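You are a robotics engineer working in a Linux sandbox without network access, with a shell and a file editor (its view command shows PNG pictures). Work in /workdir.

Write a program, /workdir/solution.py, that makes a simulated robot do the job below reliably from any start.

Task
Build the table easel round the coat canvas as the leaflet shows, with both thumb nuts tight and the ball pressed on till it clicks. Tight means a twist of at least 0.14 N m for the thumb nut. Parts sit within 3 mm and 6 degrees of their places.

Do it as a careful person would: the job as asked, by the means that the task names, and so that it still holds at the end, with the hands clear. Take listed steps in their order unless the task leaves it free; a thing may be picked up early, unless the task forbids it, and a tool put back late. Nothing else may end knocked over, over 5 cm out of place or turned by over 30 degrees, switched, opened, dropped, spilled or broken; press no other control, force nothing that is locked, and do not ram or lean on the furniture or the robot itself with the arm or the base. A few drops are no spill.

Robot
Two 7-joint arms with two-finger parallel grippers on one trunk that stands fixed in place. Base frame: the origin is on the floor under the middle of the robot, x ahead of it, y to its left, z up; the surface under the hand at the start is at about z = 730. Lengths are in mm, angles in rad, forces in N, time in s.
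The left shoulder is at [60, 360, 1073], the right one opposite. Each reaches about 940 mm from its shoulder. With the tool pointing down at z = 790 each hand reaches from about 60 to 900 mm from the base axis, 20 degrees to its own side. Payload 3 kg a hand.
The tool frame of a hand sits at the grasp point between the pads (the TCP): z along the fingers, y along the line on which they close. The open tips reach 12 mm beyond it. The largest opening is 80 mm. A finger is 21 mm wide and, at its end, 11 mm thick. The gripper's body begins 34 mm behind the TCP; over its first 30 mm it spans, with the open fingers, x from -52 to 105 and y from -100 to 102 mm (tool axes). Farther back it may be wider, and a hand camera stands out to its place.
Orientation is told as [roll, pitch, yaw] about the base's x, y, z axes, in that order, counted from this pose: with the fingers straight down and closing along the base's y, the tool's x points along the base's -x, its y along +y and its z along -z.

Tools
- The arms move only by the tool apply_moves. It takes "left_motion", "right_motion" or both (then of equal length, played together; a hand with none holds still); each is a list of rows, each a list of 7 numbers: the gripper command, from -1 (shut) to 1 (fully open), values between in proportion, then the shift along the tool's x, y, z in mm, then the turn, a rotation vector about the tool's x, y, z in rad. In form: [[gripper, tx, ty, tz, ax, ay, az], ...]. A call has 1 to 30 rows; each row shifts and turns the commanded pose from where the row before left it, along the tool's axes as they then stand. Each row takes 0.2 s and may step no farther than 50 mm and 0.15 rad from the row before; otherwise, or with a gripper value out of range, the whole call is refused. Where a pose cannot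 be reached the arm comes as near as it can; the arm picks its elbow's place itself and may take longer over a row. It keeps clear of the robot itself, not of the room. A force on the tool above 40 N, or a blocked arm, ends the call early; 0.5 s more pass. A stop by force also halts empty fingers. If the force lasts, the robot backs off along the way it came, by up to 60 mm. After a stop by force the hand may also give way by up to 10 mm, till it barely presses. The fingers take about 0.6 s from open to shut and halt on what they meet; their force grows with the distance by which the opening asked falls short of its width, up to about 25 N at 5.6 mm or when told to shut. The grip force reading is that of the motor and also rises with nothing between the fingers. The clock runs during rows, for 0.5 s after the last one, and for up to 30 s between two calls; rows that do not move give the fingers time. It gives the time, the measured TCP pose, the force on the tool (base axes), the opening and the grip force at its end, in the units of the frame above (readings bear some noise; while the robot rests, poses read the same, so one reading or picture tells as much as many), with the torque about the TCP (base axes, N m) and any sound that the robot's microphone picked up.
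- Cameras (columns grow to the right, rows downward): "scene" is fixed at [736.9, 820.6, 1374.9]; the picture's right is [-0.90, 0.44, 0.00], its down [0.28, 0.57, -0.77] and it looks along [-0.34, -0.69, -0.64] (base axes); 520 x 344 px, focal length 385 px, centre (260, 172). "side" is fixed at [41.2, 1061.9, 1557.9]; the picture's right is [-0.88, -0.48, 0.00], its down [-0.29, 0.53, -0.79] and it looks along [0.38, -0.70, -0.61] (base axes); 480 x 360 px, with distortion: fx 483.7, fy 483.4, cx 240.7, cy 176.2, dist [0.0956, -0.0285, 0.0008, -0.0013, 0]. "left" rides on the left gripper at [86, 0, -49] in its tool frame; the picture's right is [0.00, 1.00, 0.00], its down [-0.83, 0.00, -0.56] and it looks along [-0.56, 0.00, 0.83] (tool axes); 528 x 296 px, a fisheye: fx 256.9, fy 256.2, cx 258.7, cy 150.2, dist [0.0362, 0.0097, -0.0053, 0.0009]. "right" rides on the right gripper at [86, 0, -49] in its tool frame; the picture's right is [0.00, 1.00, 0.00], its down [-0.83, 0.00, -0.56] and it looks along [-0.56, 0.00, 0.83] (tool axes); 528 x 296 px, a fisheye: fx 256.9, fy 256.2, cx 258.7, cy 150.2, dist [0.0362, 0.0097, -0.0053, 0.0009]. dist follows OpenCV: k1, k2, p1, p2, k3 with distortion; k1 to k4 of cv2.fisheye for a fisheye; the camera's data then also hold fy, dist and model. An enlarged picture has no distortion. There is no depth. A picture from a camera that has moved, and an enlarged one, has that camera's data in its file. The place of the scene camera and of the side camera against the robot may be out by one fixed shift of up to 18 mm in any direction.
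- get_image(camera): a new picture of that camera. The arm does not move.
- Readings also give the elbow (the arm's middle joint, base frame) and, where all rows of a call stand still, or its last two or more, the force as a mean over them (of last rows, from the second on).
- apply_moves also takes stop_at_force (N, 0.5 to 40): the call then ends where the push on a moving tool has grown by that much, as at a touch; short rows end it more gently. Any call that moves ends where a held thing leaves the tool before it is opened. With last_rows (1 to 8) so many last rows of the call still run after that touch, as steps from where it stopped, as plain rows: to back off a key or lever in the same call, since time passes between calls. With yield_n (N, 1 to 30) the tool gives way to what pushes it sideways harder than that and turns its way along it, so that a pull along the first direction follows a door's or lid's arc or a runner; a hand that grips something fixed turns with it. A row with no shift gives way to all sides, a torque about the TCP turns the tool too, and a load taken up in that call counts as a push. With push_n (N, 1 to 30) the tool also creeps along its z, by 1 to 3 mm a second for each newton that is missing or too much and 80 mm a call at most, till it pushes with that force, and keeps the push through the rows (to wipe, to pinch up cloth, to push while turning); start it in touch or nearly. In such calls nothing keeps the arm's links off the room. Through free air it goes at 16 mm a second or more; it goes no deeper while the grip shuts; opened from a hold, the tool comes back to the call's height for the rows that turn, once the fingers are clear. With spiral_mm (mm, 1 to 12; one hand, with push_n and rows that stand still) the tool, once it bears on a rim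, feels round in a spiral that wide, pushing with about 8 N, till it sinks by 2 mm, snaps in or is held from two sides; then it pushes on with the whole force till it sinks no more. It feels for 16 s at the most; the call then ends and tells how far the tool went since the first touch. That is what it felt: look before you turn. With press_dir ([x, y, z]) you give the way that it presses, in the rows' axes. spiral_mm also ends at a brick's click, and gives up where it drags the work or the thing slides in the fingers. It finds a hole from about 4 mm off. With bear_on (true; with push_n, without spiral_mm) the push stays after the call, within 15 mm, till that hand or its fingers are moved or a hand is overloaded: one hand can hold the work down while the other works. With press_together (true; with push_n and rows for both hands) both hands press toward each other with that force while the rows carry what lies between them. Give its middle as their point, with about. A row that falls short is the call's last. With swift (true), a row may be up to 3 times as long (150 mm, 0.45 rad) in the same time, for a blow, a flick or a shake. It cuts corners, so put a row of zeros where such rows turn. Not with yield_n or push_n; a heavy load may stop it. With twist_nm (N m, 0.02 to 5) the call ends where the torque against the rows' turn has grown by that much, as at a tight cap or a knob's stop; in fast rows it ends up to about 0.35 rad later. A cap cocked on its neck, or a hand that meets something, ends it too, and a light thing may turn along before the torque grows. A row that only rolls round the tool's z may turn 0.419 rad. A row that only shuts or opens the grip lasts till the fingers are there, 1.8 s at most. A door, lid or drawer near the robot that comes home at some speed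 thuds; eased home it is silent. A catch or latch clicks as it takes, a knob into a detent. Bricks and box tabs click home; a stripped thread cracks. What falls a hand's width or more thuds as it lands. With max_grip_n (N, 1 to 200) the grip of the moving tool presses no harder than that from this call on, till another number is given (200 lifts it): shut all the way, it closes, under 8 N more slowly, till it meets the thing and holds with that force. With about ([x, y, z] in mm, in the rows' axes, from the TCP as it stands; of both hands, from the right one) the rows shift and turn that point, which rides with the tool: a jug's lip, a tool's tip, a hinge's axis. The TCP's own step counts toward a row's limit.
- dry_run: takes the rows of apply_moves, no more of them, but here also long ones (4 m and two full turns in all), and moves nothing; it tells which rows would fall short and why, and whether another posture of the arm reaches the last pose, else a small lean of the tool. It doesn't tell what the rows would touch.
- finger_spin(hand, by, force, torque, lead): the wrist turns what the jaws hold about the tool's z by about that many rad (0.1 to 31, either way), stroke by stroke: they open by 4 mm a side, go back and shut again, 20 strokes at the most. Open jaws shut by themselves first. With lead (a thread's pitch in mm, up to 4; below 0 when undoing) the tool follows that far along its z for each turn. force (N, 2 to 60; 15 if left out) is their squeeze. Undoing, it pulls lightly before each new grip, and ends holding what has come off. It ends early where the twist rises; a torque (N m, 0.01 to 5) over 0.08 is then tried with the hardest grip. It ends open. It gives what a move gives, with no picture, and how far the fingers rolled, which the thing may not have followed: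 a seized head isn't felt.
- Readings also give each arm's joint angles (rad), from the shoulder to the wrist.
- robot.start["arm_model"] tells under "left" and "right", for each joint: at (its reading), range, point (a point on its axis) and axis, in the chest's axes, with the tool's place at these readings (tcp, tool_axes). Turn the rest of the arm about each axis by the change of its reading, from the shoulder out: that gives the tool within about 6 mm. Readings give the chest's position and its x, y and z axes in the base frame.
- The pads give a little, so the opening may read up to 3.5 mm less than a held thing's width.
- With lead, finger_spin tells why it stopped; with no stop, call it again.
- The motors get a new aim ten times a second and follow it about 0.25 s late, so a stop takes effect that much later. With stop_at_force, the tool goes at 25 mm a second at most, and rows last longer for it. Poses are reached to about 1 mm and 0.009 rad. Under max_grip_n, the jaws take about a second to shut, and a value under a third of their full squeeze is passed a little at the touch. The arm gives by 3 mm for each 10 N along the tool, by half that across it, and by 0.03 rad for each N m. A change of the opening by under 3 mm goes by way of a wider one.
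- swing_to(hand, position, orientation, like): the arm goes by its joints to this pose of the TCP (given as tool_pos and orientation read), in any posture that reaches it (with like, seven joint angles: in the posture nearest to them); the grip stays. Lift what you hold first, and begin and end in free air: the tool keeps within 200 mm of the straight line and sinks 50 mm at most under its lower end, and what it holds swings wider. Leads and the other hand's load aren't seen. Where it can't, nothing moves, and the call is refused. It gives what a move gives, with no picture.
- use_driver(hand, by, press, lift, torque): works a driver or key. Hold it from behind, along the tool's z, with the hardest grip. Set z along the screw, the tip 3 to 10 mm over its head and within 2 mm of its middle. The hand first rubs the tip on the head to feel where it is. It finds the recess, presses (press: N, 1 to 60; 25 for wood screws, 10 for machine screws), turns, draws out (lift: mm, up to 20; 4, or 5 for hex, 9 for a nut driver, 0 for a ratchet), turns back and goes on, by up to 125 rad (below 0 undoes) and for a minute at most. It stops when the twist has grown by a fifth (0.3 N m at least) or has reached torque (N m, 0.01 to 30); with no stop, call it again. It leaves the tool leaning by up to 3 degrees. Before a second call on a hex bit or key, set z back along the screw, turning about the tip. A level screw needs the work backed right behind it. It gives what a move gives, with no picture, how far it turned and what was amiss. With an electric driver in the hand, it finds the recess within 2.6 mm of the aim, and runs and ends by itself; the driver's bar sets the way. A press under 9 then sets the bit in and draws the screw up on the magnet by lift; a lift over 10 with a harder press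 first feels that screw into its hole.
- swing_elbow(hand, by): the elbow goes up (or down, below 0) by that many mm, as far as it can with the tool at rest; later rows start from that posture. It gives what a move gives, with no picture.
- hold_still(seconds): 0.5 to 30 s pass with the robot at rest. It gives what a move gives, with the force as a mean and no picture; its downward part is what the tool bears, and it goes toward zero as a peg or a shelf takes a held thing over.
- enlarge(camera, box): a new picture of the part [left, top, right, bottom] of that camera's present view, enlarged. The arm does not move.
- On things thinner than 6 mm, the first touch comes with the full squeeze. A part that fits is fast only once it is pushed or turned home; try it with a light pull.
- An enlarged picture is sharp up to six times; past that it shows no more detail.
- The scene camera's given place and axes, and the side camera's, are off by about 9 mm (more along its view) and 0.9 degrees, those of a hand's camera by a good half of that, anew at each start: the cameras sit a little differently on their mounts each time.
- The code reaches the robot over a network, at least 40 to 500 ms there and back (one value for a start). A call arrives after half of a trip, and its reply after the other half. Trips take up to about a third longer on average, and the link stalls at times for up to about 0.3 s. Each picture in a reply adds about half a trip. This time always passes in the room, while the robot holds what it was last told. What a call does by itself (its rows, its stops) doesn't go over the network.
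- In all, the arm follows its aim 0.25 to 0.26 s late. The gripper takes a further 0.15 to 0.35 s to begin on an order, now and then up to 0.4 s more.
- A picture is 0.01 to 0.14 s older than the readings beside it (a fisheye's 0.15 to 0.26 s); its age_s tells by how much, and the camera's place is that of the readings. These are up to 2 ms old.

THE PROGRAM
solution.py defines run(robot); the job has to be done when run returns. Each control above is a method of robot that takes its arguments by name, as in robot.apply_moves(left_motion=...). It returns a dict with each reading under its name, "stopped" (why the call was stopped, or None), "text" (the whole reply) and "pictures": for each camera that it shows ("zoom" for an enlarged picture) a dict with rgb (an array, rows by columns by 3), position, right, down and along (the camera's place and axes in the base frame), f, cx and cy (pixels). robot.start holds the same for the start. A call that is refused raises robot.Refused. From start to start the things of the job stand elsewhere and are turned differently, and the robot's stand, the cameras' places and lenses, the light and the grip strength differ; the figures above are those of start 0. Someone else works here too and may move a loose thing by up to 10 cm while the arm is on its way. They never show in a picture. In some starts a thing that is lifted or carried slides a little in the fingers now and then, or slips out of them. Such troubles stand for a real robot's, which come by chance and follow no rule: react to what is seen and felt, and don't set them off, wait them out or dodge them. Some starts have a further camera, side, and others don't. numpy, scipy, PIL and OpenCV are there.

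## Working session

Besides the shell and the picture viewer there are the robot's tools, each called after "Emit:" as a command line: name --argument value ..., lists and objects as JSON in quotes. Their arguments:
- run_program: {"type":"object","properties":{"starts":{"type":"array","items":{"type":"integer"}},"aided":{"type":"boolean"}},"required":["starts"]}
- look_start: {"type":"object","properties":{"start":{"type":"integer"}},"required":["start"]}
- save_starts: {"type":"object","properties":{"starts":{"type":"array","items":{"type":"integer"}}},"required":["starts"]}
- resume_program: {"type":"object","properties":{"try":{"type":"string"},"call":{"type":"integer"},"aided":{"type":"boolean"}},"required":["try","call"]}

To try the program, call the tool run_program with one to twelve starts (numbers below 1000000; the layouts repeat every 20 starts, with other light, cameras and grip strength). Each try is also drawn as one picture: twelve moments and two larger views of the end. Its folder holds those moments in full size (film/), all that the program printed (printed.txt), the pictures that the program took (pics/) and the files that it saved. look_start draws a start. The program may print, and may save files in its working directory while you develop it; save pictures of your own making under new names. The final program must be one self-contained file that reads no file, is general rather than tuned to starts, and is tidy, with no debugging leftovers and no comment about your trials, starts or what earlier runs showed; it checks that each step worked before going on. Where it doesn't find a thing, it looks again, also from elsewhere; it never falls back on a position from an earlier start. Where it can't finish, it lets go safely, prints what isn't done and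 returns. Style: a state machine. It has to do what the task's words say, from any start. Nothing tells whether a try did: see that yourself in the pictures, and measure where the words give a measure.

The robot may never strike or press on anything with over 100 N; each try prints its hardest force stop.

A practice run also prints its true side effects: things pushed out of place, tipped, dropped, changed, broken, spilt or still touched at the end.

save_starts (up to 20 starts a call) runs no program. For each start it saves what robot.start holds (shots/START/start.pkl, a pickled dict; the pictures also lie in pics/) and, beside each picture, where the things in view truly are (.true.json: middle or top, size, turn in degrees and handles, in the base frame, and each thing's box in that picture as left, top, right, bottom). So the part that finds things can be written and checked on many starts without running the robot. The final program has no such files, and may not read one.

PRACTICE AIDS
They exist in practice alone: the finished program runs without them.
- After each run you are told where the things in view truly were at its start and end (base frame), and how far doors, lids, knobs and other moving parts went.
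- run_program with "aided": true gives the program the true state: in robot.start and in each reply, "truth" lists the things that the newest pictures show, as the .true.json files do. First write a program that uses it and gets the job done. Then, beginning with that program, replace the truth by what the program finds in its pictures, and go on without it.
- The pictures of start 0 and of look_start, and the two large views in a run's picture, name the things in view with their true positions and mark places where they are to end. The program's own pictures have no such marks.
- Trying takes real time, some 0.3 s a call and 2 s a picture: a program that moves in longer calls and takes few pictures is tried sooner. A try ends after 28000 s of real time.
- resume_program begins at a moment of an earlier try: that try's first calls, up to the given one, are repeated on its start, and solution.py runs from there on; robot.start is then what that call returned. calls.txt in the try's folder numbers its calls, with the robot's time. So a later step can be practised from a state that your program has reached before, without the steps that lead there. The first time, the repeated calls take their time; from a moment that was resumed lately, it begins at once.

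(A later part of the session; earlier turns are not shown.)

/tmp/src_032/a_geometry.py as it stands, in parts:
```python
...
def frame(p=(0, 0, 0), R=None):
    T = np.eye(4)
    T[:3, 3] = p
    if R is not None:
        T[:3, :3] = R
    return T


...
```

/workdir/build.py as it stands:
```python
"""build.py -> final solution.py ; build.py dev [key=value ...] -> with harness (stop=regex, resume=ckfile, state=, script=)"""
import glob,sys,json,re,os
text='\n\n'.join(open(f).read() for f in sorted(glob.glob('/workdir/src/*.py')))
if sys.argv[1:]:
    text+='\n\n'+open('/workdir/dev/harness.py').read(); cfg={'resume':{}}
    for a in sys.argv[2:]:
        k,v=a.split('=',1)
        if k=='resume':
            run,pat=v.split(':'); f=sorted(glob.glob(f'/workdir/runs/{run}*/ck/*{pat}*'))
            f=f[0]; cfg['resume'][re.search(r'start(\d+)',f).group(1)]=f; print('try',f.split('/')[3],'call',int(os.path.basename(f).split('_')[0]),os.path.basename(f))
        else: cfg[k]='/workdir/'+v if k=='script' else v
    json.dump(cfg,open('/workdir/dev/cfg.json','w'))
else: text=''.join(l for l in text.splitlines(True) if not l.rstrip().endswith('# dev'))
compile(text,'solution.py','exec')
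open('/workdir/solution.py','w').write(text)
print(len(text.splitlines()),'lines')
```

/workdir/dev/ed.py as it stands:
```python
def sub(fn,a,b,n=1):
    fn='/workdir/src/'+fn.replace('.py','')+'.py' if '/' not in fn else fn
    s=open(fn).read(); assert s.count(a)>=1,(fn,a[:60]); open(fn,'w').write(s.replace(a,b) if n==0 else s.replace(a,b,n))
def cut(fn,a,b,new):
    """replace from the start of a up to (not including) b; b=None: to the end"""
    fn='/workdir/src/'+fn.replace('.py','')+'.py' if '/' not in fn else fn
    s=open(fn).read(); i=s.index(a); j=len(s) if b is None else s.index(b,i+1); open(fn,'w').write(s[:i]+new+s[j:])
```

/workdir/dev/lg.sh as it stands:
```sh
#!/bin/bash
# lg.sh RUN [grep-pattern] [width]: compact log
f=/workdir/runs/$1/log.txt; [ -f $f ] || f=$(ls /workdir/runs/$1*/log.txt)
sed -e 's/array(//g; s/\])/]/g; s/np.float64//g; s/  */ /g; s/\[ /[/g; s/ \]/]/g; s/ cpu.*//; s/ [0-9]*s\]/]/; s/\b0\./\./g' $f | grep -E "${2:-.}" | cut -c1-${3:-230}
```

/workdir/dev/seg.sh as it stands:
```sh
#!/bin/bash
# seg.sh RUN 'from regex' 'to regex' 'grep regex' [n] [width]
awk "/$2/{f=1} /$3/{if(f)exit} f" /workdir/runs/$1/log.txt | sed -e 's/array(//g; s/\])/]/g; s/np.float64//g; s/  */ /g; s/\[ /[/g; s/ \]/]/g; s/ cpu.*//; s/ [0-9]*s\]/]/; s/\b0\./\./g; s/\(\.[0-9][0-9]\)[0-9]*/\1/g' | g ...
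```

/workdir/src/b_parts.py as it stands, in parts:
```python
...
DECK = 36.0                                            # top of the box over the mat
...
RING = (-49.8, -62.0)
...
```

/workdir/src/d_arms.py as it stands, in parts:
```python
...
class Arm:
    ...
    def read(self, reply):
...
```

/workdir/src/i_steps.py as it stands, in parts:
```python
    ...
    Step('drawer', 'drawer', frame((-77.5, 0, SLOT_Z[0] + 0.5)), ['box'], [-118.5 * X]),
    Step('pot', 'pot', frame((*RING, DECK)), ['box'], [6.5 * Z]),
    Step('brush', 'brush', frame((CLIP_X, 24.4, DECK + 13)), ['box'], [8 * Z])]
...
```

```bash
cd /workdir; for s in 95 115; do dev/lg.sh 039_start$s 'shove|TROUB|hindr|REFUS' 200; done; dev/seg.sh 038_start71 'ledge INSERT' 'ledge CONFIRM' 'dip|caught|enter|TROUB|==|joint|bound|fed' 34 210
```

```text
[88] hindrance 9.37 None
[88] shove 9.37 .16 left [832.76 130.21 770.32] [786.76 130.18 770.32] [.1 . -.99]
[96] shoved [-44.26 .59 .] [4.8 .1 1.4]
[111] hindrance 10.54 None
[313] hindrance 7.03 None
[92] hindrance 9.73 None
[92] shove 9.73 .15 left [832.69 130.6 770.64] [786.69 130.54 770.64] [.1 . -.99]
[97] shoved [-44.09 .4 .] [4.6 . .3]
[113] hindrance 10.46 None
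[415] == ledge INSERT
[419] dip -.92 ((94.12), [-.12, .56, .]) aside [. . .] load [-1.3 -1.5 -.2 .03 -.01 -.04] sag [-.13 -.01 -.19 -.05 -.03 .02]
[420] entered 0 ((92.45), [.22, .26, .]) .99
[423] dip 3.16 ((95.97), [.16, -.15, .]) aside [. . .] load [.1 1. 2.7 .07 .01 .04] sag [.27 -.01 .04 .02 -.03 .1]
[424] entered 0 ((95.21), [.3, -.2, .]) 7.01
[424] TROUBLE the ledge has caught on the second upright
[424] == ledge RECOVER
[428] == ledge CARRY
[428] == ledge ALIGN
[444] joint [.2 .04 -.1 .11 -.05 -.07] supports [[.13, .16, -.22, -.06, .1 , .17], [.14, .12, -.21, -.19, .1 , -.06]]
[444] == ledge INSERT
[448] dip .26 ((93.39), [-.05, -.6 , .]) aside [. . .] load [1.2 .6 .6 .03 -.01 .03] sag [.03 .15 .03 .11 -.04 -.07]
[449] entered 0 ((92.54), [.38, -.1 , .]) -.34
[452] dip .62 ((94.00), [-.46, .7 , .]) aside [. . .] load [. .5 .7 .02 .04 .03] sag [-. .22 .06 .21 .03 -.06]
[453] entered 0 ((93.16), [.59, .55, .]) -.06
[454] fed ((58.02), [-.29, -.36, .]) aside [. . .] F [.73 -.2 -.91] M [-.03 .01 .04]
```

```bash
cd /workdir; dev/seg.sh 038_start76 'ball FIND' 'ball ALIGN' . 20 210; echo; dev/seg.sh 038_start77 'pot ALIGN' 'brush FIND' 'dip|caught|enter|TROUB|==|joint|bound|fed|locate' 30 190
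```

```text
[929] == ball FIND
[939] hole .01 [-.03 .42 .9]
[939] lay flat ball 11.95 .42 (.93, .92)
[939] part [647.87 -360.42 730.5 . -. -131.87] plan direct right .31 .58 grip [-.78 . 16.23 . 170. .] z [-.14 .1 -.98] 39.8
[939] == ball PICK
[943] last look [-.03 .1 .06 .02 .01 .07] .94 80
[946] TROUBLE the fingers shut to 0 mm on a part that is 24 mm wide
[946] == ball RECOVER
[947] == ball FIND
[953] hole .0 [. . -1.]
[959] hole .13 [.74 .64 -.23]
[965] hole .0 [. . -1.]
[965] lay flat ball .37 .42 (.94, .94)
[965] part [591.01 -386.35 730.51 -. -. -9.4] plan direct right .3 .57 grip [-.78 . 16.23 . 170. .] z [-.17 .03 -.98] 39.8
[965] == ball PICK
[969] last look [.04 -.09 .16 -.01 -.01 -.08] .94 80
[972] closed 22.5 23.8 [1.39 -. .87 .14 -.04 .11] [1.4 .7 -.3]
[973] == ball CARRY
[973] route direct .34 z [-.13 .17 -.98] x [-.27 -.95 -.13] 33.8 0

[1072] == pot ALIGN
[1089] joint [.36 -.07 .36 -.35 -.85 .07] supports [[., ., ., ., ., .]]
[1089] == pot INSERT
[1091] entered 0 ((3.03), [-.09, -.7 , .]) 3.42
[1092] bound ((2.43), [.81, .1 , .]) aside [-.06 -.49 .] F [-.2 .2 1.] M [. -.03 -.02]
[1094] bound ((2.03), [.66, .23, .]) aside [-.09 -.46 .] F [.5 1.3 .3] M [.02 -.01 .02]
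[1096] bound ((2.23), [.81, .3 , .]) aside [-.02 -.26 .] F [.7 1. -.2] M [.01 -.04 .01]
[1098] bound ((2.13), [.71, .2 , .]) aside [.09 -.11 .] F [.7 -. .5] M [. -.02 .03]
[1100] bound ((2.03), [.51, .4 , .]) aside [.19 -.11 .] F [-.6 .5 .8] M [.03 . -.01]
[1102] bound ((2.23), [.56, .23, .]) aside [.1 -.04 .] F [.8 1. 1.] M [.05 -.03 -.02]
[1104] bound ((1.83), [.71, .2 , .]) aside [.23 .11 .] F [. .2 -.] M [. .04 -.01]
[1106] bound ((2.13), [.71, .2 , .]) aside [.23 .14 .] F [-.3 .5 .4] M [. .01 .01]
[1107] TROUBLE the pot binds on its way in
[1107] == pot RECOVER
[1108] == pot CARRY
[1109] == pot ALIGN
[1127] joint [.43 -.01 -.06 .14 -.54 -.02] supports [[., ., ., ., ., .]]
[1127] == pot INSERT
[1129] entered 0 ((2.44), [.42, -.14, .]) 1.19
[1130] bound ((1.04), [.42, -.04, .]) aside [.3 -.1 .] F [.4 .8 .3] M [. -.02 -.02]
[1130] == pot CONFIRM
[1134] locate [-.01 .12 1.62 -.24 -.09 -.14] .78 209
[1136] == pot VERIFY
[1140] locate [-.32 -.23 1.3 .03 -.24 -.35] .83 582
[1140] == pot NEXT_STEP
```

```bash
cd /workdir; python3 - <<'EOF'
import re,glob,numpy as np,collections
np.set_printoptions(precision=1,suppress=True,linewidth=160)
D=collections.defaultdict(list)
for f in glob.glob('runs/03[4-8]*/log.txt'):
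    t=open(f).read(); i=t.rfind('] final ')
    if i<0: continue
    for n,v in re.findall(r'([a-z ]+): \[([^\]]*)\]',t[i+8:i+3000]): D[n.strip()].append([float(x) for x in v.split()])
for n,v in D.items():
    v=np.array(v); print(f'{n:16}',len(v),v.mean(0),v.std(0),np.abs(v).max(0))
EOF
```

```text
right upright    24 [ 0.   0.  -0.1 -0.1  0.1 -0.5] [0.1 0.  0.  0.  0.1 0.1] [0.1 0.1 0.2 0.2 0.2 0.7]
left upright     24 [ 0.1  0.  -0.1 -0.   0.1 -0.1] [0.1 0.  0.  0.1 0.  0.1] [0.2 0.1 0.2 0.1 0.2 0.3]
right peg        24 [-0.   0.  -0.  -0.1 -0.3 -0. ] [0.  0.  0.3 0.4 0.8 0. ] [0.1 0.1 1.1 0.9 2.4 0.1]
left peg         24 [ 0.1  0.  -0.6 -0.2  1.4  0. ] [0.1 0.  0.4 0.3 0.9 0.1] [0.1 0.1 1.  0.9 2.1 0.2]
ledge            24 [ 0.3 -0.1 -0.1  0.  -2.6  0.1] [0.  0.1 0.1 0.1 0.2 0. ] [0.3 0.2 0.2 0.2 3.  0.2]
head rail        24 [ 0.   0.  -0.2 -0.   0.4  0.5] [0.1 0.2 0.  0.1 0.2 0.1] [0.2 0.3 0.3 0.1 0.7 0.8]
right thumb nut  24 [-0.  -0.  -0.1  0.1  0.   0. ] [0.  0.  0.1 0.1 0.1 0. ] [0.1 0.1 0.3 0.3 0.3 0.1]
left thumb nut   24 [-0.  -0.  -0.   0.   0.1  0. ] [0.  0.  0.1 0.1 0.1 0.1] [0.1 0.1 0.1 0.2 0.3 0.2]
mast             24 [ 0.   0.  -0.3  0.1  1.5  0.4] [0.1 0.1 0.  0.2 0.8 0.4] [0.2 0.1 0.4 0.5 2.7 1.1]
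canvas           24 [0.4 0.1 0.  0.  1.1 0.3] [0.3 0.7 0.2 0.1 1.1 0.2] [0.9 1.7 0.4 0.3 3.4 0.7]
clamp            24 [-0.1  0.  -0.7  0.   1.2 -0.2] [0.1 0.1 0.6 0.2 1.4 0.6] [0.3 0.3 1.5 0.4 3.  1.2]
ball             24 [-0.   0.  -0.3  0.1 -0.6 -0.1] [0.  0.  0.1 0.2 0.2 0.1] [0.1 0.1 0.6 0.4 1.1 0.3]
drawer           24 [-0.3  0.  -0.1  0.   0.2 -0. ] [0.5 0.2 0.1 0.  0.  0.1] [1.2 0.4 0.3 0.1 0.2 0.1]
pot              24 [ 0.2  0.1  0.7  0.3 -0.   0. ] [0.2 0.2 0.1 0.2 0.3 0.2] [0.5 0.6 1.  0.7 0.5 0.4]
brush            24 [-0.1 -0.3  0.4 -0.1 -0.  -0.1] [0.4 0.7 0.1 0.1 0.1 0.2] [0.7 1.9 0.6 0.3 0.2 0.5]
```

```bash
cd /workdir; python3 - <<'EOF'
exec(open('/workdir/dev/ed.py').read())
sub('i_steps',"frame((*RING, DECK)), ['box'], [6.5 * Z])","frame((*RING, DECK + 0.8)), ['box'], [5.7 * Z])")
EOF
python3 build.py dev most=12 cap=3800 real=5400
```

```text
3422 lines
```

Emit:
run_program --starts '[100,101,102,103,104,105,106,107,108,109,110]'

```text
start 100: the program ran to its end; ended at 2231 s after 1118 calls; force stops 0; side effects: none; picture: runs/040_start100/film.png
truly, at the start (base frame, mm): easel upright middle [415.0, 417.0, 753.0], turned 104.0 degrees; brass peg middle [693.0, -191.0, 750.0], turned 138.0 degrees; easel upright middle [467.0, 417.0, 753.0], turned 104.0 degrees; brass peg middle [481.0, 159.0, 744.0], turned -157.0 degrees; easel ledge middle [559.0, 440.0, 746.0], turned 52.0 degrees; head rail middle [433.0, 218.0, 747.0], turned 82.0 degrees; easel mast middle [675.0, 416.0, 755.0], turned 148.0 degrees; coat canvas middle [670.0, -95.0, 813.0], turned -90.0 degrees; canvas clamp middle [385.0, -29.0, 746.0], turned -111.0 degrees; pencil drawer middle [576.0, -210.0, 746.0], turned -30.0 degrees; blue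 water pot middle [474.0, -166.0, 753.0], turned 28.0 degrees; short red brush middle [593.0, -45.0, 751.0], turned -180.0 degrees; thumb nut middle [404.0, 110.0, 745.0], turned 21.0 degrees; thumb nut middle [382.0, -263.0, 737.0], turned 48.0 degrees; ball finial middle [795.0, -88.0, 742.0], turned 169.0 degrees; easel box middle [588.0, 180.0, 770.0], turned -90.0 degrees
truly, at the end (base frame, mm): easel upright middle [626.0, 230.0, 861.0], turned -92.0 degrees; brass peg middle [610.0, 230.0, 816.0], turned 110.0 degrees; easel upright middle [626.0, 130.0, 861.0], turned -91.0 degrees; brass peg middle [610.0, 131.0, 816.0], turned -94.0 degrees; easel ledge middle [609.0, 180.0, 831.0], turned -90.0 degrees; head rail middle [635.0, 180.0, 925.0], turned 90.0 degrees; easel mast middle [642.0, 180.0, 968.0], turned -90.0 degrees; coat canvas middle [611.0, 181.0, 910.0], turned -90.0 degrees; canvas clamp middle [632.0, 180.0, 987.0], turned -90.0 degrees; pencil drawer middle [563.0, 180.0, 757.0], turned -90.0 degrees; blue water pot middle [538.0, 119.0, 790.0], turned -143.0 degrees; short red brush middle [531.0, 203.0, 788.0], turned 0.0 degrees; thumb nut middle [637.0, 130.0, 940.0], turned -83.0 degrees; thumb nut middle [637.0, 230.0, 940.0], turned 152.0 degrees; ball finial middle [650.0, 180.0, 1018.0], turned 90.0 degrees
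The easel is built.

start 101: the program ran to its end; ended at 2657 s after 1318 calls; force stops 0; side effects: none; picture: runs/040_start101/film.png
truly, at the start (base frame, mm): easel upright middle [565.0, 217.0, 753.0], turned 110.0 degrees; brass peg middle [580.0, -75.0, 744.0], turned 44.0 degrees; easel upright middle [617.0, 217.0, 753.0], turned 110.0 degrees; brass peg middle [493.0, -176.0, 750.0], turned -5.0 degrees; easel ledge middle [687.0, 215.0, 746.0], turned -90.0 degrees; head rail middle [766.0, 253.0, 747.0], turned -99.0 degrees; easel mast middle [825.0, 216.0, 755.0], turned 159.0 degrees; coat canvas middle [820.0, -295.0, 813.0], turned -90.0 degrees; canvas clamp middle [635.0, -414.0, 738.0], turned -128.0 degrees; pencil drawer middle [613.0, -175.0, 749.0], turned -90.0 degrees; blue water pot middle [511.0, -38.0, 750.0], turned -121.0 degrees; short red brush middle [743.0, -245.0, 751.0], turned -180.0 degrees; thumb nut middle [775.0, -340.0, 745.0], turned -173.0 degrees; thumb nut middle [687.0, -409.0, 737.0], turned 179.0 degrees; ball finial middle [715.0, -141.0, 750.0], turned 2.0 degrees; easel work mat middle [690.0, -20.0, 744.0], turned -90.0 degrees
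truly, at the end (base frame, mm): easel upright middle [778.0, 29.0, 861.0], turned -92.0 degrees; brass peg middle [761.0, -70.0, 816.0], turned 87.0 degrees; easel upright middle [777.0, -70.0, 861.0], turned -91.0 degrees; brass peg middle [762.0, 30.0, 816.0], turned -71.0 degrees; easel ledge middle [760.0, -20.0, 831.0], turned -91.0 degrees; head rail middle [787.0, -20.0, 925.0], turned 90.0 degrees; easel mast middle [794.0, -21.0, 968.0], turned -91.0 degrees; coat canvas middle [763.0, -21.0, 910.0], turned -90.0 degrees; canvas clamp middle [784.0, -21.0, 987.0], turned -90.0 degrees; pencil drawer middle [714.0, -20.0, 757.0], turned -90.0 degrees; blue water pot middle [688.0, -81.0, 790.0], turned 77.0 degrees; short red brush middle [683.0, 4.0, 788.0], turned 0.0 degrees; thumb nut middle [788.0, -70.0, 940.0], turned 49.0 degrees; thumb nut middle [789.0, 29.0, 940.0], turned -62.0 degrees; ball finial middle [803.0, -21.0, 1018.0], turned -34.0 degrees
PICK: the rail slipped out of the fingers
The easel is built.

start 102: the program ran to its end; ended at 2049 s after 1093 calls; force stops 0; side effects: none; picture: runs/040_start102/film.png
truly, at the start (base frame, mm): easel upright middle [515.0, 217.0, 753.0], turned 106.0 degrees; brass peg middle [516.0, -238.0, 745.0], turned -150.0 degrees; easel upright middle [567.0, 217.0, 753.0], turned 106.0 degrees; brass peg middle [516.0, -362.0, 744.0], turned 1.0 degrees; easel ledge middle [637.0, 215.0, 746.0], turned -90.0 degrees; head rail middle [712.0, 173.0, 747.0], turned 97.0 degrees; easel mast middle [775.0, 216.0, 755.0], turned 154.0 degrees; coat canvas middle [770.0, -295.0, 813.0], turned -90.0 degrees; canvas clamp middle [720.0, -400.0, 738.0], turned 99.0 degrees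; pencil drawer middle [536.0, -10.0, 749.0], turned 169.0 degrees; blue water pot middle [455.0, -322.0, 749.0], turned 16.0 degrees; short red brush middle [693.0, -245.0, 751.0], turned -180.0 degrees; thumb nut middle [612.0, -438.0, 737.0], turned -18.0 degrees; thumb nut middle [820.0, -300.0, 740.0], turned -17.0 degrees; ball finial middle [653.0, -361.0, 750.0], turned -20.0 degrees; easel box middle [688.0, -20.0, 770.0], turned -90.0 degrees
truly, at the end (base frame, mm): easel upright middle [726.0, 30.0, 861.0], turned -92.0 degrees; brass peg middle [711.0, -69.0, 816.0], turned -89.0 degrees; easel upright middle [727.0, -69.0, 861.0], turned -91.0 degrees; brass peg middle [710.0, 31.0, 816.0], turned 85.0 degrees; easel ledge middle [709.0, -20.0, 831.0], turned -90.0 degrees; head rail middle [735.0, -19.0, 925.0], turned 91.0 degrees; easel mast middle [743.0, -19.0, 968.0], turned -89.0 degrees; coat canvas middle [712.0, -20.0, 910.0], turned -89.0 degrees; canvas clamp middle [733.0, -20.0, 987.0], turned -89.0 degrees; pencil drawer middle [664.0, -20.0, 757.0], turned -90.0 degrees; blue water pot middle [639.0, -82.0, 790.0], turned -169.0 degrees; short red brush middle [631.0, 5.0, 788.0], turned 0.0 degrees; thumb nut middle [737.0, 30.0, 940.0], turned 81.0 degrees; thumb nut middle [738.0, -69.0, 940.0], turned -147.0 degrees; ball finial middle [752.0, -19.0, 1018.0], turned -130.0 degrees
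The easel is built.

start 103: the program ran to its end; ended at 2476 s after 1106 calls; force stops 0; side effects: none; picture: runs/040_start103/film.png
truly, at the start (base frame, mm): easel upright middle [465.0, 367.0, 753.0], turned 109.0 degrees; brass peg middle [807.0, -103.0, 750.0], turned -29.0 degrees; easel upright middle [517.0, 367.0, 753.0], turned 109.0 degrees; brass peg middle [400.0, -22.0, 750.0], turned -147.0 degrees; easel ledge middle [587.0, 365.0, 746.0], turned -90.0 degrees; head rail middle [665.0, 365.0, 747.0], turned -90.0 degrees; easel mast middle [725.0, 366.0, 755.0], turned 162.0 degrees; coat canvas middle [720.0, -145.0, 813.0], turned -90.0 degrees; canvas clamp middle [786.0, -188.0, 742.0], turned 123.0 degrees; pencil drawer middle [445.0, 197.0, 749.0], turned -1.0 degrees; blue water pot middle [452.0, -241.0, 745.0], turned -53.0 degrees; short red brush middle [643.0, -95.0, 751.0], turned -180.0 degrees; thumb nut middle [543.0, 2.0, 745.0], turned 171.0 degrees; thumb nut middle [641.0, -233.0, 741.0], turned 179.0 degrees; ball finial middle [477.0, 31.0, 750.0], turned 151.0 degrees; easel box middle [638.0, 130.0, 770.0], turned -90.0 degrees
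truly, at the end (base frame, mm): easel upright middle [676.0, 180.0, 861.0], turned -92.0 degrees; brass peg middle [661.0, 80.0, 816.0], turned 95.0 degrees; easel upright middle [676.0, 80.0, 861.0], turned -91.0 degrees; brass peg middle [661.0, 181.0, 816.0], turned -99.0 degrees; easel ledge middle [659.0, 130.0, 831.0], turned -90.0 degrees; head rail middle [685.0, 130.0, 925.0], turned -89.0 degrees; easel mast middle [693.0, 130.0, 968.0], turned -89.0 degrees; coat canvas middle [662.0, 130.0, 910.0], turned -89.0 degrees; canvas clamp middle [683.0, 130.0, 987.0], turned -89.0 degrees; pencil drawer middle [613.0, 131.0, 757.0], turned -90.0 degrees; blue water pot middle [588.0, 68.0, 790.0], turned 137.0 degrees; short red brush middle [581.0, 155.0, 788.0], turned 0.0 degrees; thumb nut middle [688.0, 80.0, 940.0], turned -33.0 degrees; thumb nut middle [687.0, 180.0, 940.0], turned 115.0 degrees; ball finial middle [701.0, 130.0, 1018.0], turned 66.0 degrees
ALIGN: the right arm did not get there: stopped in row 2 (right hand): the arm was blocked (arm near the robot's body); the commanded pose is now the measured one
The easel is built.

start 104: the program ran to its end; ended at 3148 s after 1814 calls; force stops 0; side effects: none; picture: runs/040_start104/film.png
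truly, at the start (base frame, mm): easel upright middle [515.0, 317.0, 753.0], turned 108.0 degrees; brass peg middle [534.0, -48.0, 744.0], turned -114.0 degrees; easel upright middle [567.0, 317.0, 753.0], turned 108.0 degrees; brass peg middle [440.0, -237.0, 750.0], turned 45.0 degrees; easel ledge middle [641.0, 294.0, 746.0], turned -80.0 degrees; head rail middle [715.0, 315.0, 747.0], turned -90.0 degrees; easel mast middle [775.0, 316.0, 755.0], turned 154.0 degrees; coat canvas middle [770.0, -195.0, 813.0], turned -90.0 degrees; canvas clamp middle [828.0, -253.0, 742.0], turned 136.0 degrees; pencil drawer middle [506.0, 19.0, 749.0], turned 98.0 degrees; blue water pot middle [647.0, -129.0, 753.0], turned 25.0 degrees; short red brush middle [693.0, -145.0, 751.0], turned -180.0 degrees; thumb nut middle [605.0, -321.0, 737.0], turned -148.0 degrees; thumb nut middle [578.0, -247.0, 745.0], turned 30.0 degrees; ball finial middle [683.0, -246.0, 750.0], turned 92.0 degrees; easel box middle [687.0, 80.0, 770.0], turned -90.0 degrees
truly, at the end (base frame, mm): easel upright middle [726.0, 130.0, 861.0], turned -92.0 degrees; brass peg middle [711.0, 30.0, 816.0], turned -92.0 degrees; easel upright middle [726.0, 30.0, 861.0], turned -91.0 degrees; brass peg middle [711.0, 130.0, 816.0], turned 66.0 degrees; easel ledge middle [709.0, 80.0, 831.0], turned -90.0 degrees; head rail middle [735.0, 81.0, 925.0], turned -89.0 degrees; easel mast middle [743.0, 81.0, 968.0], turned -89.0 degrees; coat canvas middle [712.0, 81.0, 910.0], turned -90.0 degrees; canvas clamp middle [733.0, 80.0, 987.0], turned -90.0 degrees; pencil drawer middle [662.0, 80.0, 757.0], turned 90.0 degrees; blue water pot middle [542.0, -144.0, 753.0], turned 172.0 degrees; short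 red brush middle [693.0, -145.0, 751.0], turned -180.0 degrees; thumb nut middle [737.0, 130.0, 940.0], turned -71.0 degrees; thumb nut middle [738.0, 30.0, 940.0], turned 49.0 degrees; ball finial middle [752.0, 81.0, 1018.0], turned 11.0 degrees; easel leaflet middle [960.0, 146.0, 863.0], turned -91.0 degrees
The drawer is not in its place.
FIND: no drawer is in sight
FIND: no drawer is in sight
FIND: no drawer is in sight
FIND: no drawer is in sight
FIND: no drawer is in sight
FIND: no drawer is in sight
FIND: no drawer is in sight
FIND: no drawer is in sight
FIND: no drawer is in sight
FIND: no drawer is in sight
FIND: no drawer is in sight
FIND: no drawer is in sight
capped
stopped as asked

start 105: the program ran to its end; ended at 1237 s after 643 calls; force stops 2, the hardest at 40 N; side effects: none; picture: runs/040_start105/film.png
truly, at the start (base frame, mm): easel upright middle [415.0, 417.0, 753.0], turned 106.0 degrees; brass peg middle [636.0, -98.0, 744.0], turned -138.0 degrees; easel upright middle [467.0, 417.0, 753.0], turned 106.0 degrees; brass peg middle [444.0, -94.0, 744.0], turned 7.0 degrees; easel ledge middle [571.0, 411.0, 746.0], turned -70.0 degrees; head rail middle [757.0, 455.0, 743.0], turned -115.0 degrees; easel mast middle [675.0, 416.0, 755.0], turned 152.0 degrees; coat canvas middle [670.0, -95.0, 813.0], turned -90.0 degrees; canvas clamp middle [459.0, 28.0, 746.0], turned 73.0 degrees; pencil drawer middle [438.0, 201.0, 749.0], turned -29.0 degrees; blue water pot middle [389.0, 24.0, 753.0], turned 165.0 degrees; short red brush middle [593.0, -45.0, 751.0], turned -180.0 degrees; thumb nut middle [722.0, -138.0, 741.0], turned -87.0 degrees; thumb nut middle [475.0, -229.0, 737.0], turned 13.0 degrees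; ball finial middle [501.0, -154.0, 750.0], turned 77.0 degrees; easel box middle [588.0, 180.0, 770.0], turned -90.0 degrees
truly, at the end (base frame, mm): easel upright middle [628.0, 230.0, 861.0], turned -90.0 degrees; brass peg middle [636.0, -90.0, 745.0], turned -137.0 degrees; easel upright middle [627.0, 130.0, 861.0], turned -90.0 degrees; brass peg middle [447.0, -94.0, 745.0], turned 7.0 degrees; easel ledge middle [571.0, 410.0, 746.0], turned -70.0 degrees; head rail middle [757.0, 455.0, 743.0], turned -115.0 degrees; easel mast middle [675.0, 416.0, 755.0], turned 162.0 degrees; coat canvas middle [631.0, -404.0, 805.0], turned -90.0 degrees; canvas clamp middle [459.0, 28.0, 746.0], turned 73.0 degrees; pencil drawer middle [438.0, 201.0, 749.0], turned -29.0 degrees; blue water pot middle [389.0, 24.0, 753.0], turned 165.0 degrees; short red brush middle [601.0, -584.0, 735.0], turned -135.0 degrees; thumb nut middle [722.0, -138.0, 741.0], turned -87.0 degrees; thumb nut middle [475.0, -229.0, 737.0], turned 13.0 degrees; ball finial middle [501.0, -154.0, 750.0], turned 77.0 degrees; easel box middle [588.0, 180.0, 770.0], turned -90.0 degrees
PICK: the peg slipped out of the fingers
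PICK: the fingers met something on their way
PICK: the fingers met something on their way
PICK: the fingers met something on their way
PICK: the fingers met something on their way
PICK: the fingers met something on their way
PICK: the fingers met something on their way
PICK: the fingers met something on their way
PICK: the fingers met something on their way
PICK: the fingers met something on their way
PICK: the fingers met something on their way
PICK: the fingers met something on their way
capped
stopped as asked

start 106: the program ran to its end; ended at 2810 s after 1197 calls; force stops 1, the hardest at 40 N; side effects: none; picture: runs/040_start106/film.png
truly, at the start (base frame, mm): easel upright middle [515.0, 317.0, 753.0], turned 108.0 degrees; brass peg middle [636.0, -240.0, 744.0], turned -66.0 degrees; easel upright middle [567.0, 317.0, 753.0], turned 108.0 degrees; brass peg middle [794.0, -5.0, 744.0], turned 65.0 degrees; easel ledge middle [637.0, 315.0, 746.0], turned -90.0 degrees; head rail middle [715.0, 315.0, 747.0], turned -90.0 degrees; easel mast middle [775.0, 316.0, 755.0], turned 155.0 degrees; coat canvas middle [770.0, -195.0, 813.0], turned -90.0 degrees; canvas clamp middle [492.0, -225.0, 746.0], turned 125.0 degrees; pencil drawer middle [608.0, -350.0, 741.0], turned -47.0 degrees; blue water pot middle [570.0, 37.0, 753.0], turned -107.0 degrees; short red brush middle [693.0, -145.0, 751.0], turned -180.0 degrees; thumb nut middle [489.0, -11.0, 745.0], turned -131.0 degrees; thumb nut middle [643.0, -98.0, 745.0], turned 137.0 degrees; ball finial middle [578.0, -35.0, 750.0], turned -128.0 degrees; easel box middle [687.0, 80.0, 770.0], turned -90.0 degrees
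truly, at the end (base frame, mm): easel upright middle [726.0, 130.0, 861.0], turned -92.0 degrees; brass peg middle [711.0, 131.0, 816.0], turned -95.0 degrees; easel upright middle [726.0, 31.0, 861.0], turned -91.0 degrees; brass peg middle [711.0, 31.0, 816.0], turned -96.0 degrees; easel ledge middle [709.0, 80.0, 831.0], turned -90.0 degrees; head rail middle [736.0, 81.0, 925.0], turned -89.0 degrees; easel mast middle [743.0, 81.0, 968.0], turned -89.0 degrees; coat canvas middle [712.0, 80.0, 910.0], turned -90.0 degrees; canvas clamp middle [734.0, 80.0, 987.0], turned -89.0 degrees; pencil drawer middle [663.0, 80.0, 757.0], turned -90.0 degrees; blue water pot middle [638.0, 18.0, 790.0], turned 102.0 degrees; short red brush middle [632.0, 104.0, 788.0], turned 1.0 degrees; thumb nut middle [738.0, 130.0, 940.0], turned -47.0 degrees; thumb nut middle [738.0, 31.0, 940.0], turned -173.0 degrees; ball finial middle [753.0, 81.0, 1018.0], turned -24.0 degrees
PICK: the ledge is no longer where it was
CARRY: the drawer slipped out of the fingers
The easel is built.

start 107: the program ran to its end; ended at 2053 s after 1064 calls; force stops 0; side effects: none; picture: runs/040_start107/film.png
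truly, at the start (base frame, mm): easel upright middle [515.0, 367.0, 753.0], turned 107.0 degrees; brass peg middle [462.0, -256.0, 750.0], turned -177.0 degrees; easel upright middle [567.0, 367.0, 753.0], turned 107.0 degrees; brass peg middle [522.0, -269.0, 750.0], turned 30.0 degrees; easel ledge middle [713.0, 439.0, 746.0], turned -80.0 degrees; head rail middle [516.0, 164.0, 747.0], turned 93.0 degrees; easel mast middle [775.0, 366.0, 755.0], turned 156.0 degrees; coat canvas middle [770.0, -145.0, 813.0], turned -90.0 degrees; canvas clamp middle [658.0, 268.0, 746.0], turned -102.0 degrees; pencil drawer middle [563.0, -25.0, 749.0], turned -90.0 degrees; blue water pot middle [473.0, -180.0, 753.0], turned 29.0 degrees; short red brush middle [693.0, -95.0, 751.0], turned -180.0 degrees; thumb nut middle [848.0, -150.0, 737.0], turned 58.0 degrees; thumb nut middle [674.0, -279.0, 737.0], turned -88.0 degrees; ball finial middle [603.0, -91.0, 750.0], turned 134.0 degrees; easel box middle [687.0, 130.0, 770.0], turned -90.0 degrees
truly, at the end (base frame, mm): easel upright middle [726.0, 180.0, 861.0], turned -92.0 degrees; brass peg middle [710.0, 181.0, 816.0], turned 110.0 degrees; easel upright middle [726.0, 81.0, 861.0], turned -91.0 degrees; brass peg middle [711.0, 80.0, 816.0], turned 67.0 degrees; easel ledge middle [709.0, 130.0, 831.0], turned -90.0 degrees; head rail middle [735.0, 130.0, 925.0], turned 90.0 degrees; easel mast middle [742.0, 130.0, 968.0], turned -89.0 degrees; coat canvas middle [712.0, 131.0, 910.0], turned -90.0 degrees; canvas clamp middle [731.0, 130.0, 987.0], turned -89.0 degrees; pencil drawer middle [663.0, 131.0, 757.0], turned -90.0 degrees; blue water pot middle [638.0, 68.0, 790.0], turned -144.0 degrees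; short red brush middle [631.0, 153.0, 788.0], turned 0.0 degrees; thumb nut middle [737.0, 81.0, 940.0], turned -18.0 degrees; thumb nut middle [737.0, 180.0, 940.0], turned 47.0 degrees; ball finial middle [750.0, 130.0, 1018.0], turned 114.0 degrees
The easel is built.

start 108: the program ran to its end; ended at 2585 s after 1306 calls; force stops 0; side effects: none; picture: runs/040_start108/film.png
truly, at the start (base frame, mm): easel upright middle [515.0, 167.0, 753.0], turned 106.0 degrees; brass peg middle [554.0, -332.0, 744.0], turned 36.0 degrees; easel upright middle [567.0, 167.0, 753.0], turned 106.0 degrees; brass peg middle [719.0, -193.0, 744.0], turned 10.0 degrees; easel ledge middle [637.0, 165.0, 746.0], turned -90.0 degrees; head rail middle [727.0, 236.0, 747.0], turned -78.0 degrees; easel mast middle [775.0, 166.0, 755.0], turned 152.0 degrees; coat canvas middle [770.0, -345.0, 813.0], turned -90.0 degrees; canvas clamp middle [532.0, -27.0, 746.0], turned -177.0 degrees; pencil drawer middle [563.0, -225.0, 749.0], turned -90.0 degrees; blue water pot middle [455.0, -268.0, 749.0], turned 48.0 degrees; short red brush middle [693.0, -295.0, 751.0], turned -180.0 degrees; thumb nut middle [525.0, -81.0, 745.0], turned -147.0 degrees; thumb nut middle [600.0, -332.0, 745.0], turned -95.0 degrees; ball finial middle [862.0, -320.0, 742.0], turned -126.0 degrees; easel work mat middle [640.0, -70.0, 744.0], turned -90.0 degrees
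truly, at the end (base frame, mm): easel upright middle [726.0, -20.0, 861.0], turned -92.0 degrees; brass peg middle [709.0, -19.0, 816.0], turned -95.0 degrees; easel upright middle [726.0, -119.0, 861.0], turned -91.0 degrees; brass peg middle [711.0, -120.0, 816.0], turned 91.0 degrees; easel ledge middle [709.0, -70.0, 831.0], turned -90.0 degrees; head rail middle [735.0, -70.0, 925.0], turned 91.0 degrees; easel mast middle [743.0, -70.0, 968.0], turned -89.0 degrees; coat canvas middle [711.0, -70.0, 910.0], turned -89.0 degrees; canvas clamp middle [732.0, -70.0, 987.0], turned -89.0 degrees; pencil drawer middle [663.0, -70.0, 757.0], turned -90.0 degrees; blue water pot middle [639.0, -131.0, 790.0], turned -100.0 degrees; short red brush middle [632.0, -45.0, 788.0], turned 180.0 degrees; thumb nut middle [738.0, -119.0, 940.0], turned 47.0 degrees; thumb nut middle [737.0, -20.0, 940.0], turned -8.0 degrees; ball finial middle [751.0, -70.0, 1018.0], turned -72.0 degrees
PICK: the nut slipped out of the fingers
The easel is built.

start 109: the program ran to its end; ended at 2663 s after 1160 calls; force stops 0; side effects: none; picture: runs/040_start109/film.png
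truly, at the start (base frame, mm): easel upright middle [365.0, 217.0, 753.0], turned 102.0 degrees; brass peg middle [402.0, -363.0, 744.0], turned -29.0 degrees; easel upright middle [417.0, 217.0, 753.0], turned 102.0 degrees; brass peg middle [458.0, -258.0, 744.0], turned 35.0 degrees; easel ledge middle [371.0, 64.0, 746.0], turned -18.0 degrees; head rail middle [614.0, 306.0, 747.0], turned 11.0 degrees; easel mast middle [625.0, 216.0, 755.0], turned 142.0 degrees; coat canvas middle [620.0, -295.0, 813.0], turned -90.0 degrees; canvas clamp middle [699.0, -292.0, 738.0], turned 110.0 degrees; pencil drawer middle [354.0, -203.0, 749.0], turned 116.0 degrees; blue water pot middle [422.0, -494.0, 745.0], turned 139.0 degrees; short red brush middle [543.0, -245.0, 751.0], turned -180.0 degrees; thumb nut middle [357.0, -102.0, 745.0], turned 43.0 degrees; thumb nut middle [428.0, -50.0, 745.0], turned 152.0 degrees; ball finial middle [370.0, -13.0, 750.0], turned 24.0 degrees; easel box middle [538.0, -20.0, 770.0], turned -90.0 degrees
truly, at the end (base frame, mm): easel upright middle [576.0, 30.0, 861.0], turned -92.0 degrees; brass peg middle [561.0, 30.0, 816.0], turned -86.0 degrees; easel upright middle [576.0, -70.0, 861.0], turned -91.0 degrees; brass peg middle [560.0, -69.0, 816.0], turned 86.0 degrees; easel ledge middle [559.0, -20.0, 831.0], turned -90.0 degrees; head rail middle [585.0, -20.0, 925.0], turned 91.0 degrees; easel mast middle [593.0, -20.0, 968.0], turned -89.0 degrees; coat canvas middle [562.0, -21.0, 910.0], turned -90.0 degrees; canvas clamp middle [583.0, -20.0, 987.0], turned -89.0 degrees; pencil drawer middle [514.0, -20.0, 757.0], turned -90.0 degrees; blue water pot middle [488.0, -82.0, 790.0], turned -14.0 degrees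; short red brush middle [482.0, 3.0, 788.0], turned 0.0 degrees; thumb nut middle [587.0, 30.0, 940.0], turned 70.0 degrees; thumb nut middle [588.0, -70.0, 940.0], turned 176.0 degrees; ball finial middle [601.0, -20.0, 1018.0], turned 78.0 degrees
The easel is built.

start 110: the program ran to its end; ended at 2626 s after 1318 calls; force stops 0; side effects: none; picture: runs/040_start110/film.png
truly, at the start (base frame, mm): easel upright middle [515.0, 317.0, 753.0], turned 109.0 degrees; brass peg middle [458.0, -32.0, 750.0], turned 29.0 degrees; easel upright middle [567.0, 317.0, 753.0], turned 109.0 degrees; brass peg middle [808.0, -232.0, 744.0], turned -76.0 degrees; easel ledge middle [628.0, 372.0, 746.0], turned 87.0 degrees; head rail middle [705.0, 258.0, 747.0], turned 104.0 degrees; easel mast middle [775.0, 316.0, 755.0], turned 156.0 degrees; coat canvas middle [770.0, -195.0, 813.0], turned -90.0 degrees; canvas clamp middle [573.0, 156.0, 746.0], turned -176.0 degrees; pencil drawer middle [637.0, -313.0, 746.0], turned -34.0 degrees; blue water pot middle [513.0, 106.0, 753.0], turned -78.0 degrees; short red brush middle [693.0, -145.0, 751.0], turned -180.0 degrees; thumb nut middle [560.0, -157.0, 745.0], turned -132.0 degrees; thumb nut middle [528.0, -279.0, 739.0], turned 1.0 degrees; ball finial middle [483.0, -303.0, 742.0], turned 94.0 degrees; easel box middle [688.0, 80.0, 770.0], turned -90.0 degrees
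truly, at the end (base frame, mm): easel upright middle [726.0, 130.0, 861.0], turned -92.0 degrees; brass peg middle [711.0, 31.0, 816.0], turned -66.0 degrees; easel upright middle [726.0, 30.0, 861.0], turned -91.0 degrees; brass peg middle [711.0, 131.0, 816.0], turned 92.0 degrees; easel ledge middle [709.0, 81.0, 831.0], turned -90.0 degrees; head rail middle [736.0, 80.0, 925.0], turned 91.0 degrees; easel mast middle [744.0, 80.0, 968.0], turned -90.0 degrees; coat canvas middle [712.0, 80.0, 910.0], turned -90.0 degrees; canvas clamp middle [734.0, 80.0, 987.0], turned -90.0 degrees; pencil drawer middle [663.0, 81.0, 757.0], turned -90.0 degrees; blue water pot middle [638.0, 19.0, 790.0], turned 142.0 degrees; short red brush middle [632.0, 105.0, 788.0], turned 0.0 degrees; thumb nut middle [738.0, 30.0, 940.0], turned -67.0 degrees; thumb nut middle [738.0, 130.0, 940.0], turned 5.0 degrees; ball finial middle [753.0, 80.0, 1018.0], turned -111.0 degrees
INSERT: the ledge has caught on the second upright
The easel is built.
```

```bash
cd /workdir; dev/seg.sh 040_start104 'drawer FIND' 'no drawer is' 'lay|part|hind|errand|TROUB|closed|route|last|hand|joint|locate|confirm|fed|bound|push|==.*(VERIFY|INSERT)' 40 210; ls runs/040_start104/snap | tail -22 | tr '\n' ' '
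```

```text
[932] lay flat drawer .28 -.46 (.79, .8)
[932] part [440.73 9.75 737.82 .02 .01 8.26] plan direct right .45 .77 grip [40. . 18.14 -. -170. -.] z [-.17 -.02 -.98] 72
[938] last look [.01 -.07 -.02 .12 -.08 .01] .72 290
[941] closed 55.2 56 [.03 .33 .21 .05 .16 -.13] [.2 -.4 -.4]
[942] route direct .33 z [-.17 -. -.98] x [-.98 -. .17] 66 1
[961] in hand [-.99 -.45 -.16 .23 .25 -.] .64
[962] joint [-.07 -. -.02 .02 -.18 .08] supports [[., ., ., ., ., .]]
[962] == drawer INSERT
[969] fed ((75.23), [. , -.52, -.32]) aside [. -.17 -.06] F [-.2 .5 -.9] M [.03 . .01]
[973] locate [-73.72 -.06 .41 .2 -.06 .08] .56 541
[973] confirm [-73.72 -.06 .41 .2 -.06 .08] slid [1.51 4.33 -.41 -.36 -.22 .1]
[975] == drawer VERIFY
[979] locate [-76.81 .74 -1.35 -. .19 -.16] .61 648
[990] pushed [-2.15 -.18 2.5 -.01 -. -.02] [.1 -.3 -.8] False
[993] == drawer VERIFY
[1005] locate [2.29 .03 .01 -. -.01 -.01] .62 58
[1015] lay flat pot 2.16 .87 (.89, .9)
[1015] part [648.03 -129.11 738.58 .04 -.02 173.84] plan direct right .33 .39 grip [. . 26.14 . 170. .] z [.12 .13 -.98] 50.4
[1020] last look [.09 -.06 -.07 -.3 -.06 .52] .84 218
[1023] closed 33.7 34.4 [-.18 -.1 -1.34 .1 .23 .05] [-.6 -.6 .1]
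[1024] route direct .0 z [.15 .09 -.98] x [-.85 -.49 -.17] 44.4 0
[1043] in hand [.26 -.19 -.59 .59 -.21 -.13] .77
[1044] joint [-.14 -.08 .42 -.52 .32 .08] supports [[., ., ., ., ., .]]
[1044] route stopover .06 z [-.17 -.05 -.98] x [.95 .25 -.18] 50.4 0
[1055] == drawer VERIFY
[1064] locate [-14.49 -.12 -.41 -.16 .5 .07] .51 371
[1064] == drawer VERIFY
[1067] locate [-14.35 -.18 -.13 -.01 -. .04] .5 116
[1079] locate [-14.37 -.13 -.25 .03 -.02 .27] .43 354
0924_VERIFY.jpg 0924_VERIFY.pkl 0938_pick.jpg 0938_pick.pkl 0962_ALIGN.jpg 0962_ALIGN.pkl 0973_CONFIRM.jpg 0973_CONFIRM.pkl 0979_VERIFY.jpg 0979_VERIFY.pkl 1005_VERIFY.jpg 1005_VERIFY.pkl 1020_pick.jpg 1020_pick.pkl 1044_ALIGN.jpg 1044_ALIGN.pkl 1064_VERIFY.jpg 1064_VERIFY.pkl 1067_VERIFY.jpg 1067_VERIFY.pkl 1079_VERIFY.jpg 1079_VERIFY.pkl 
```

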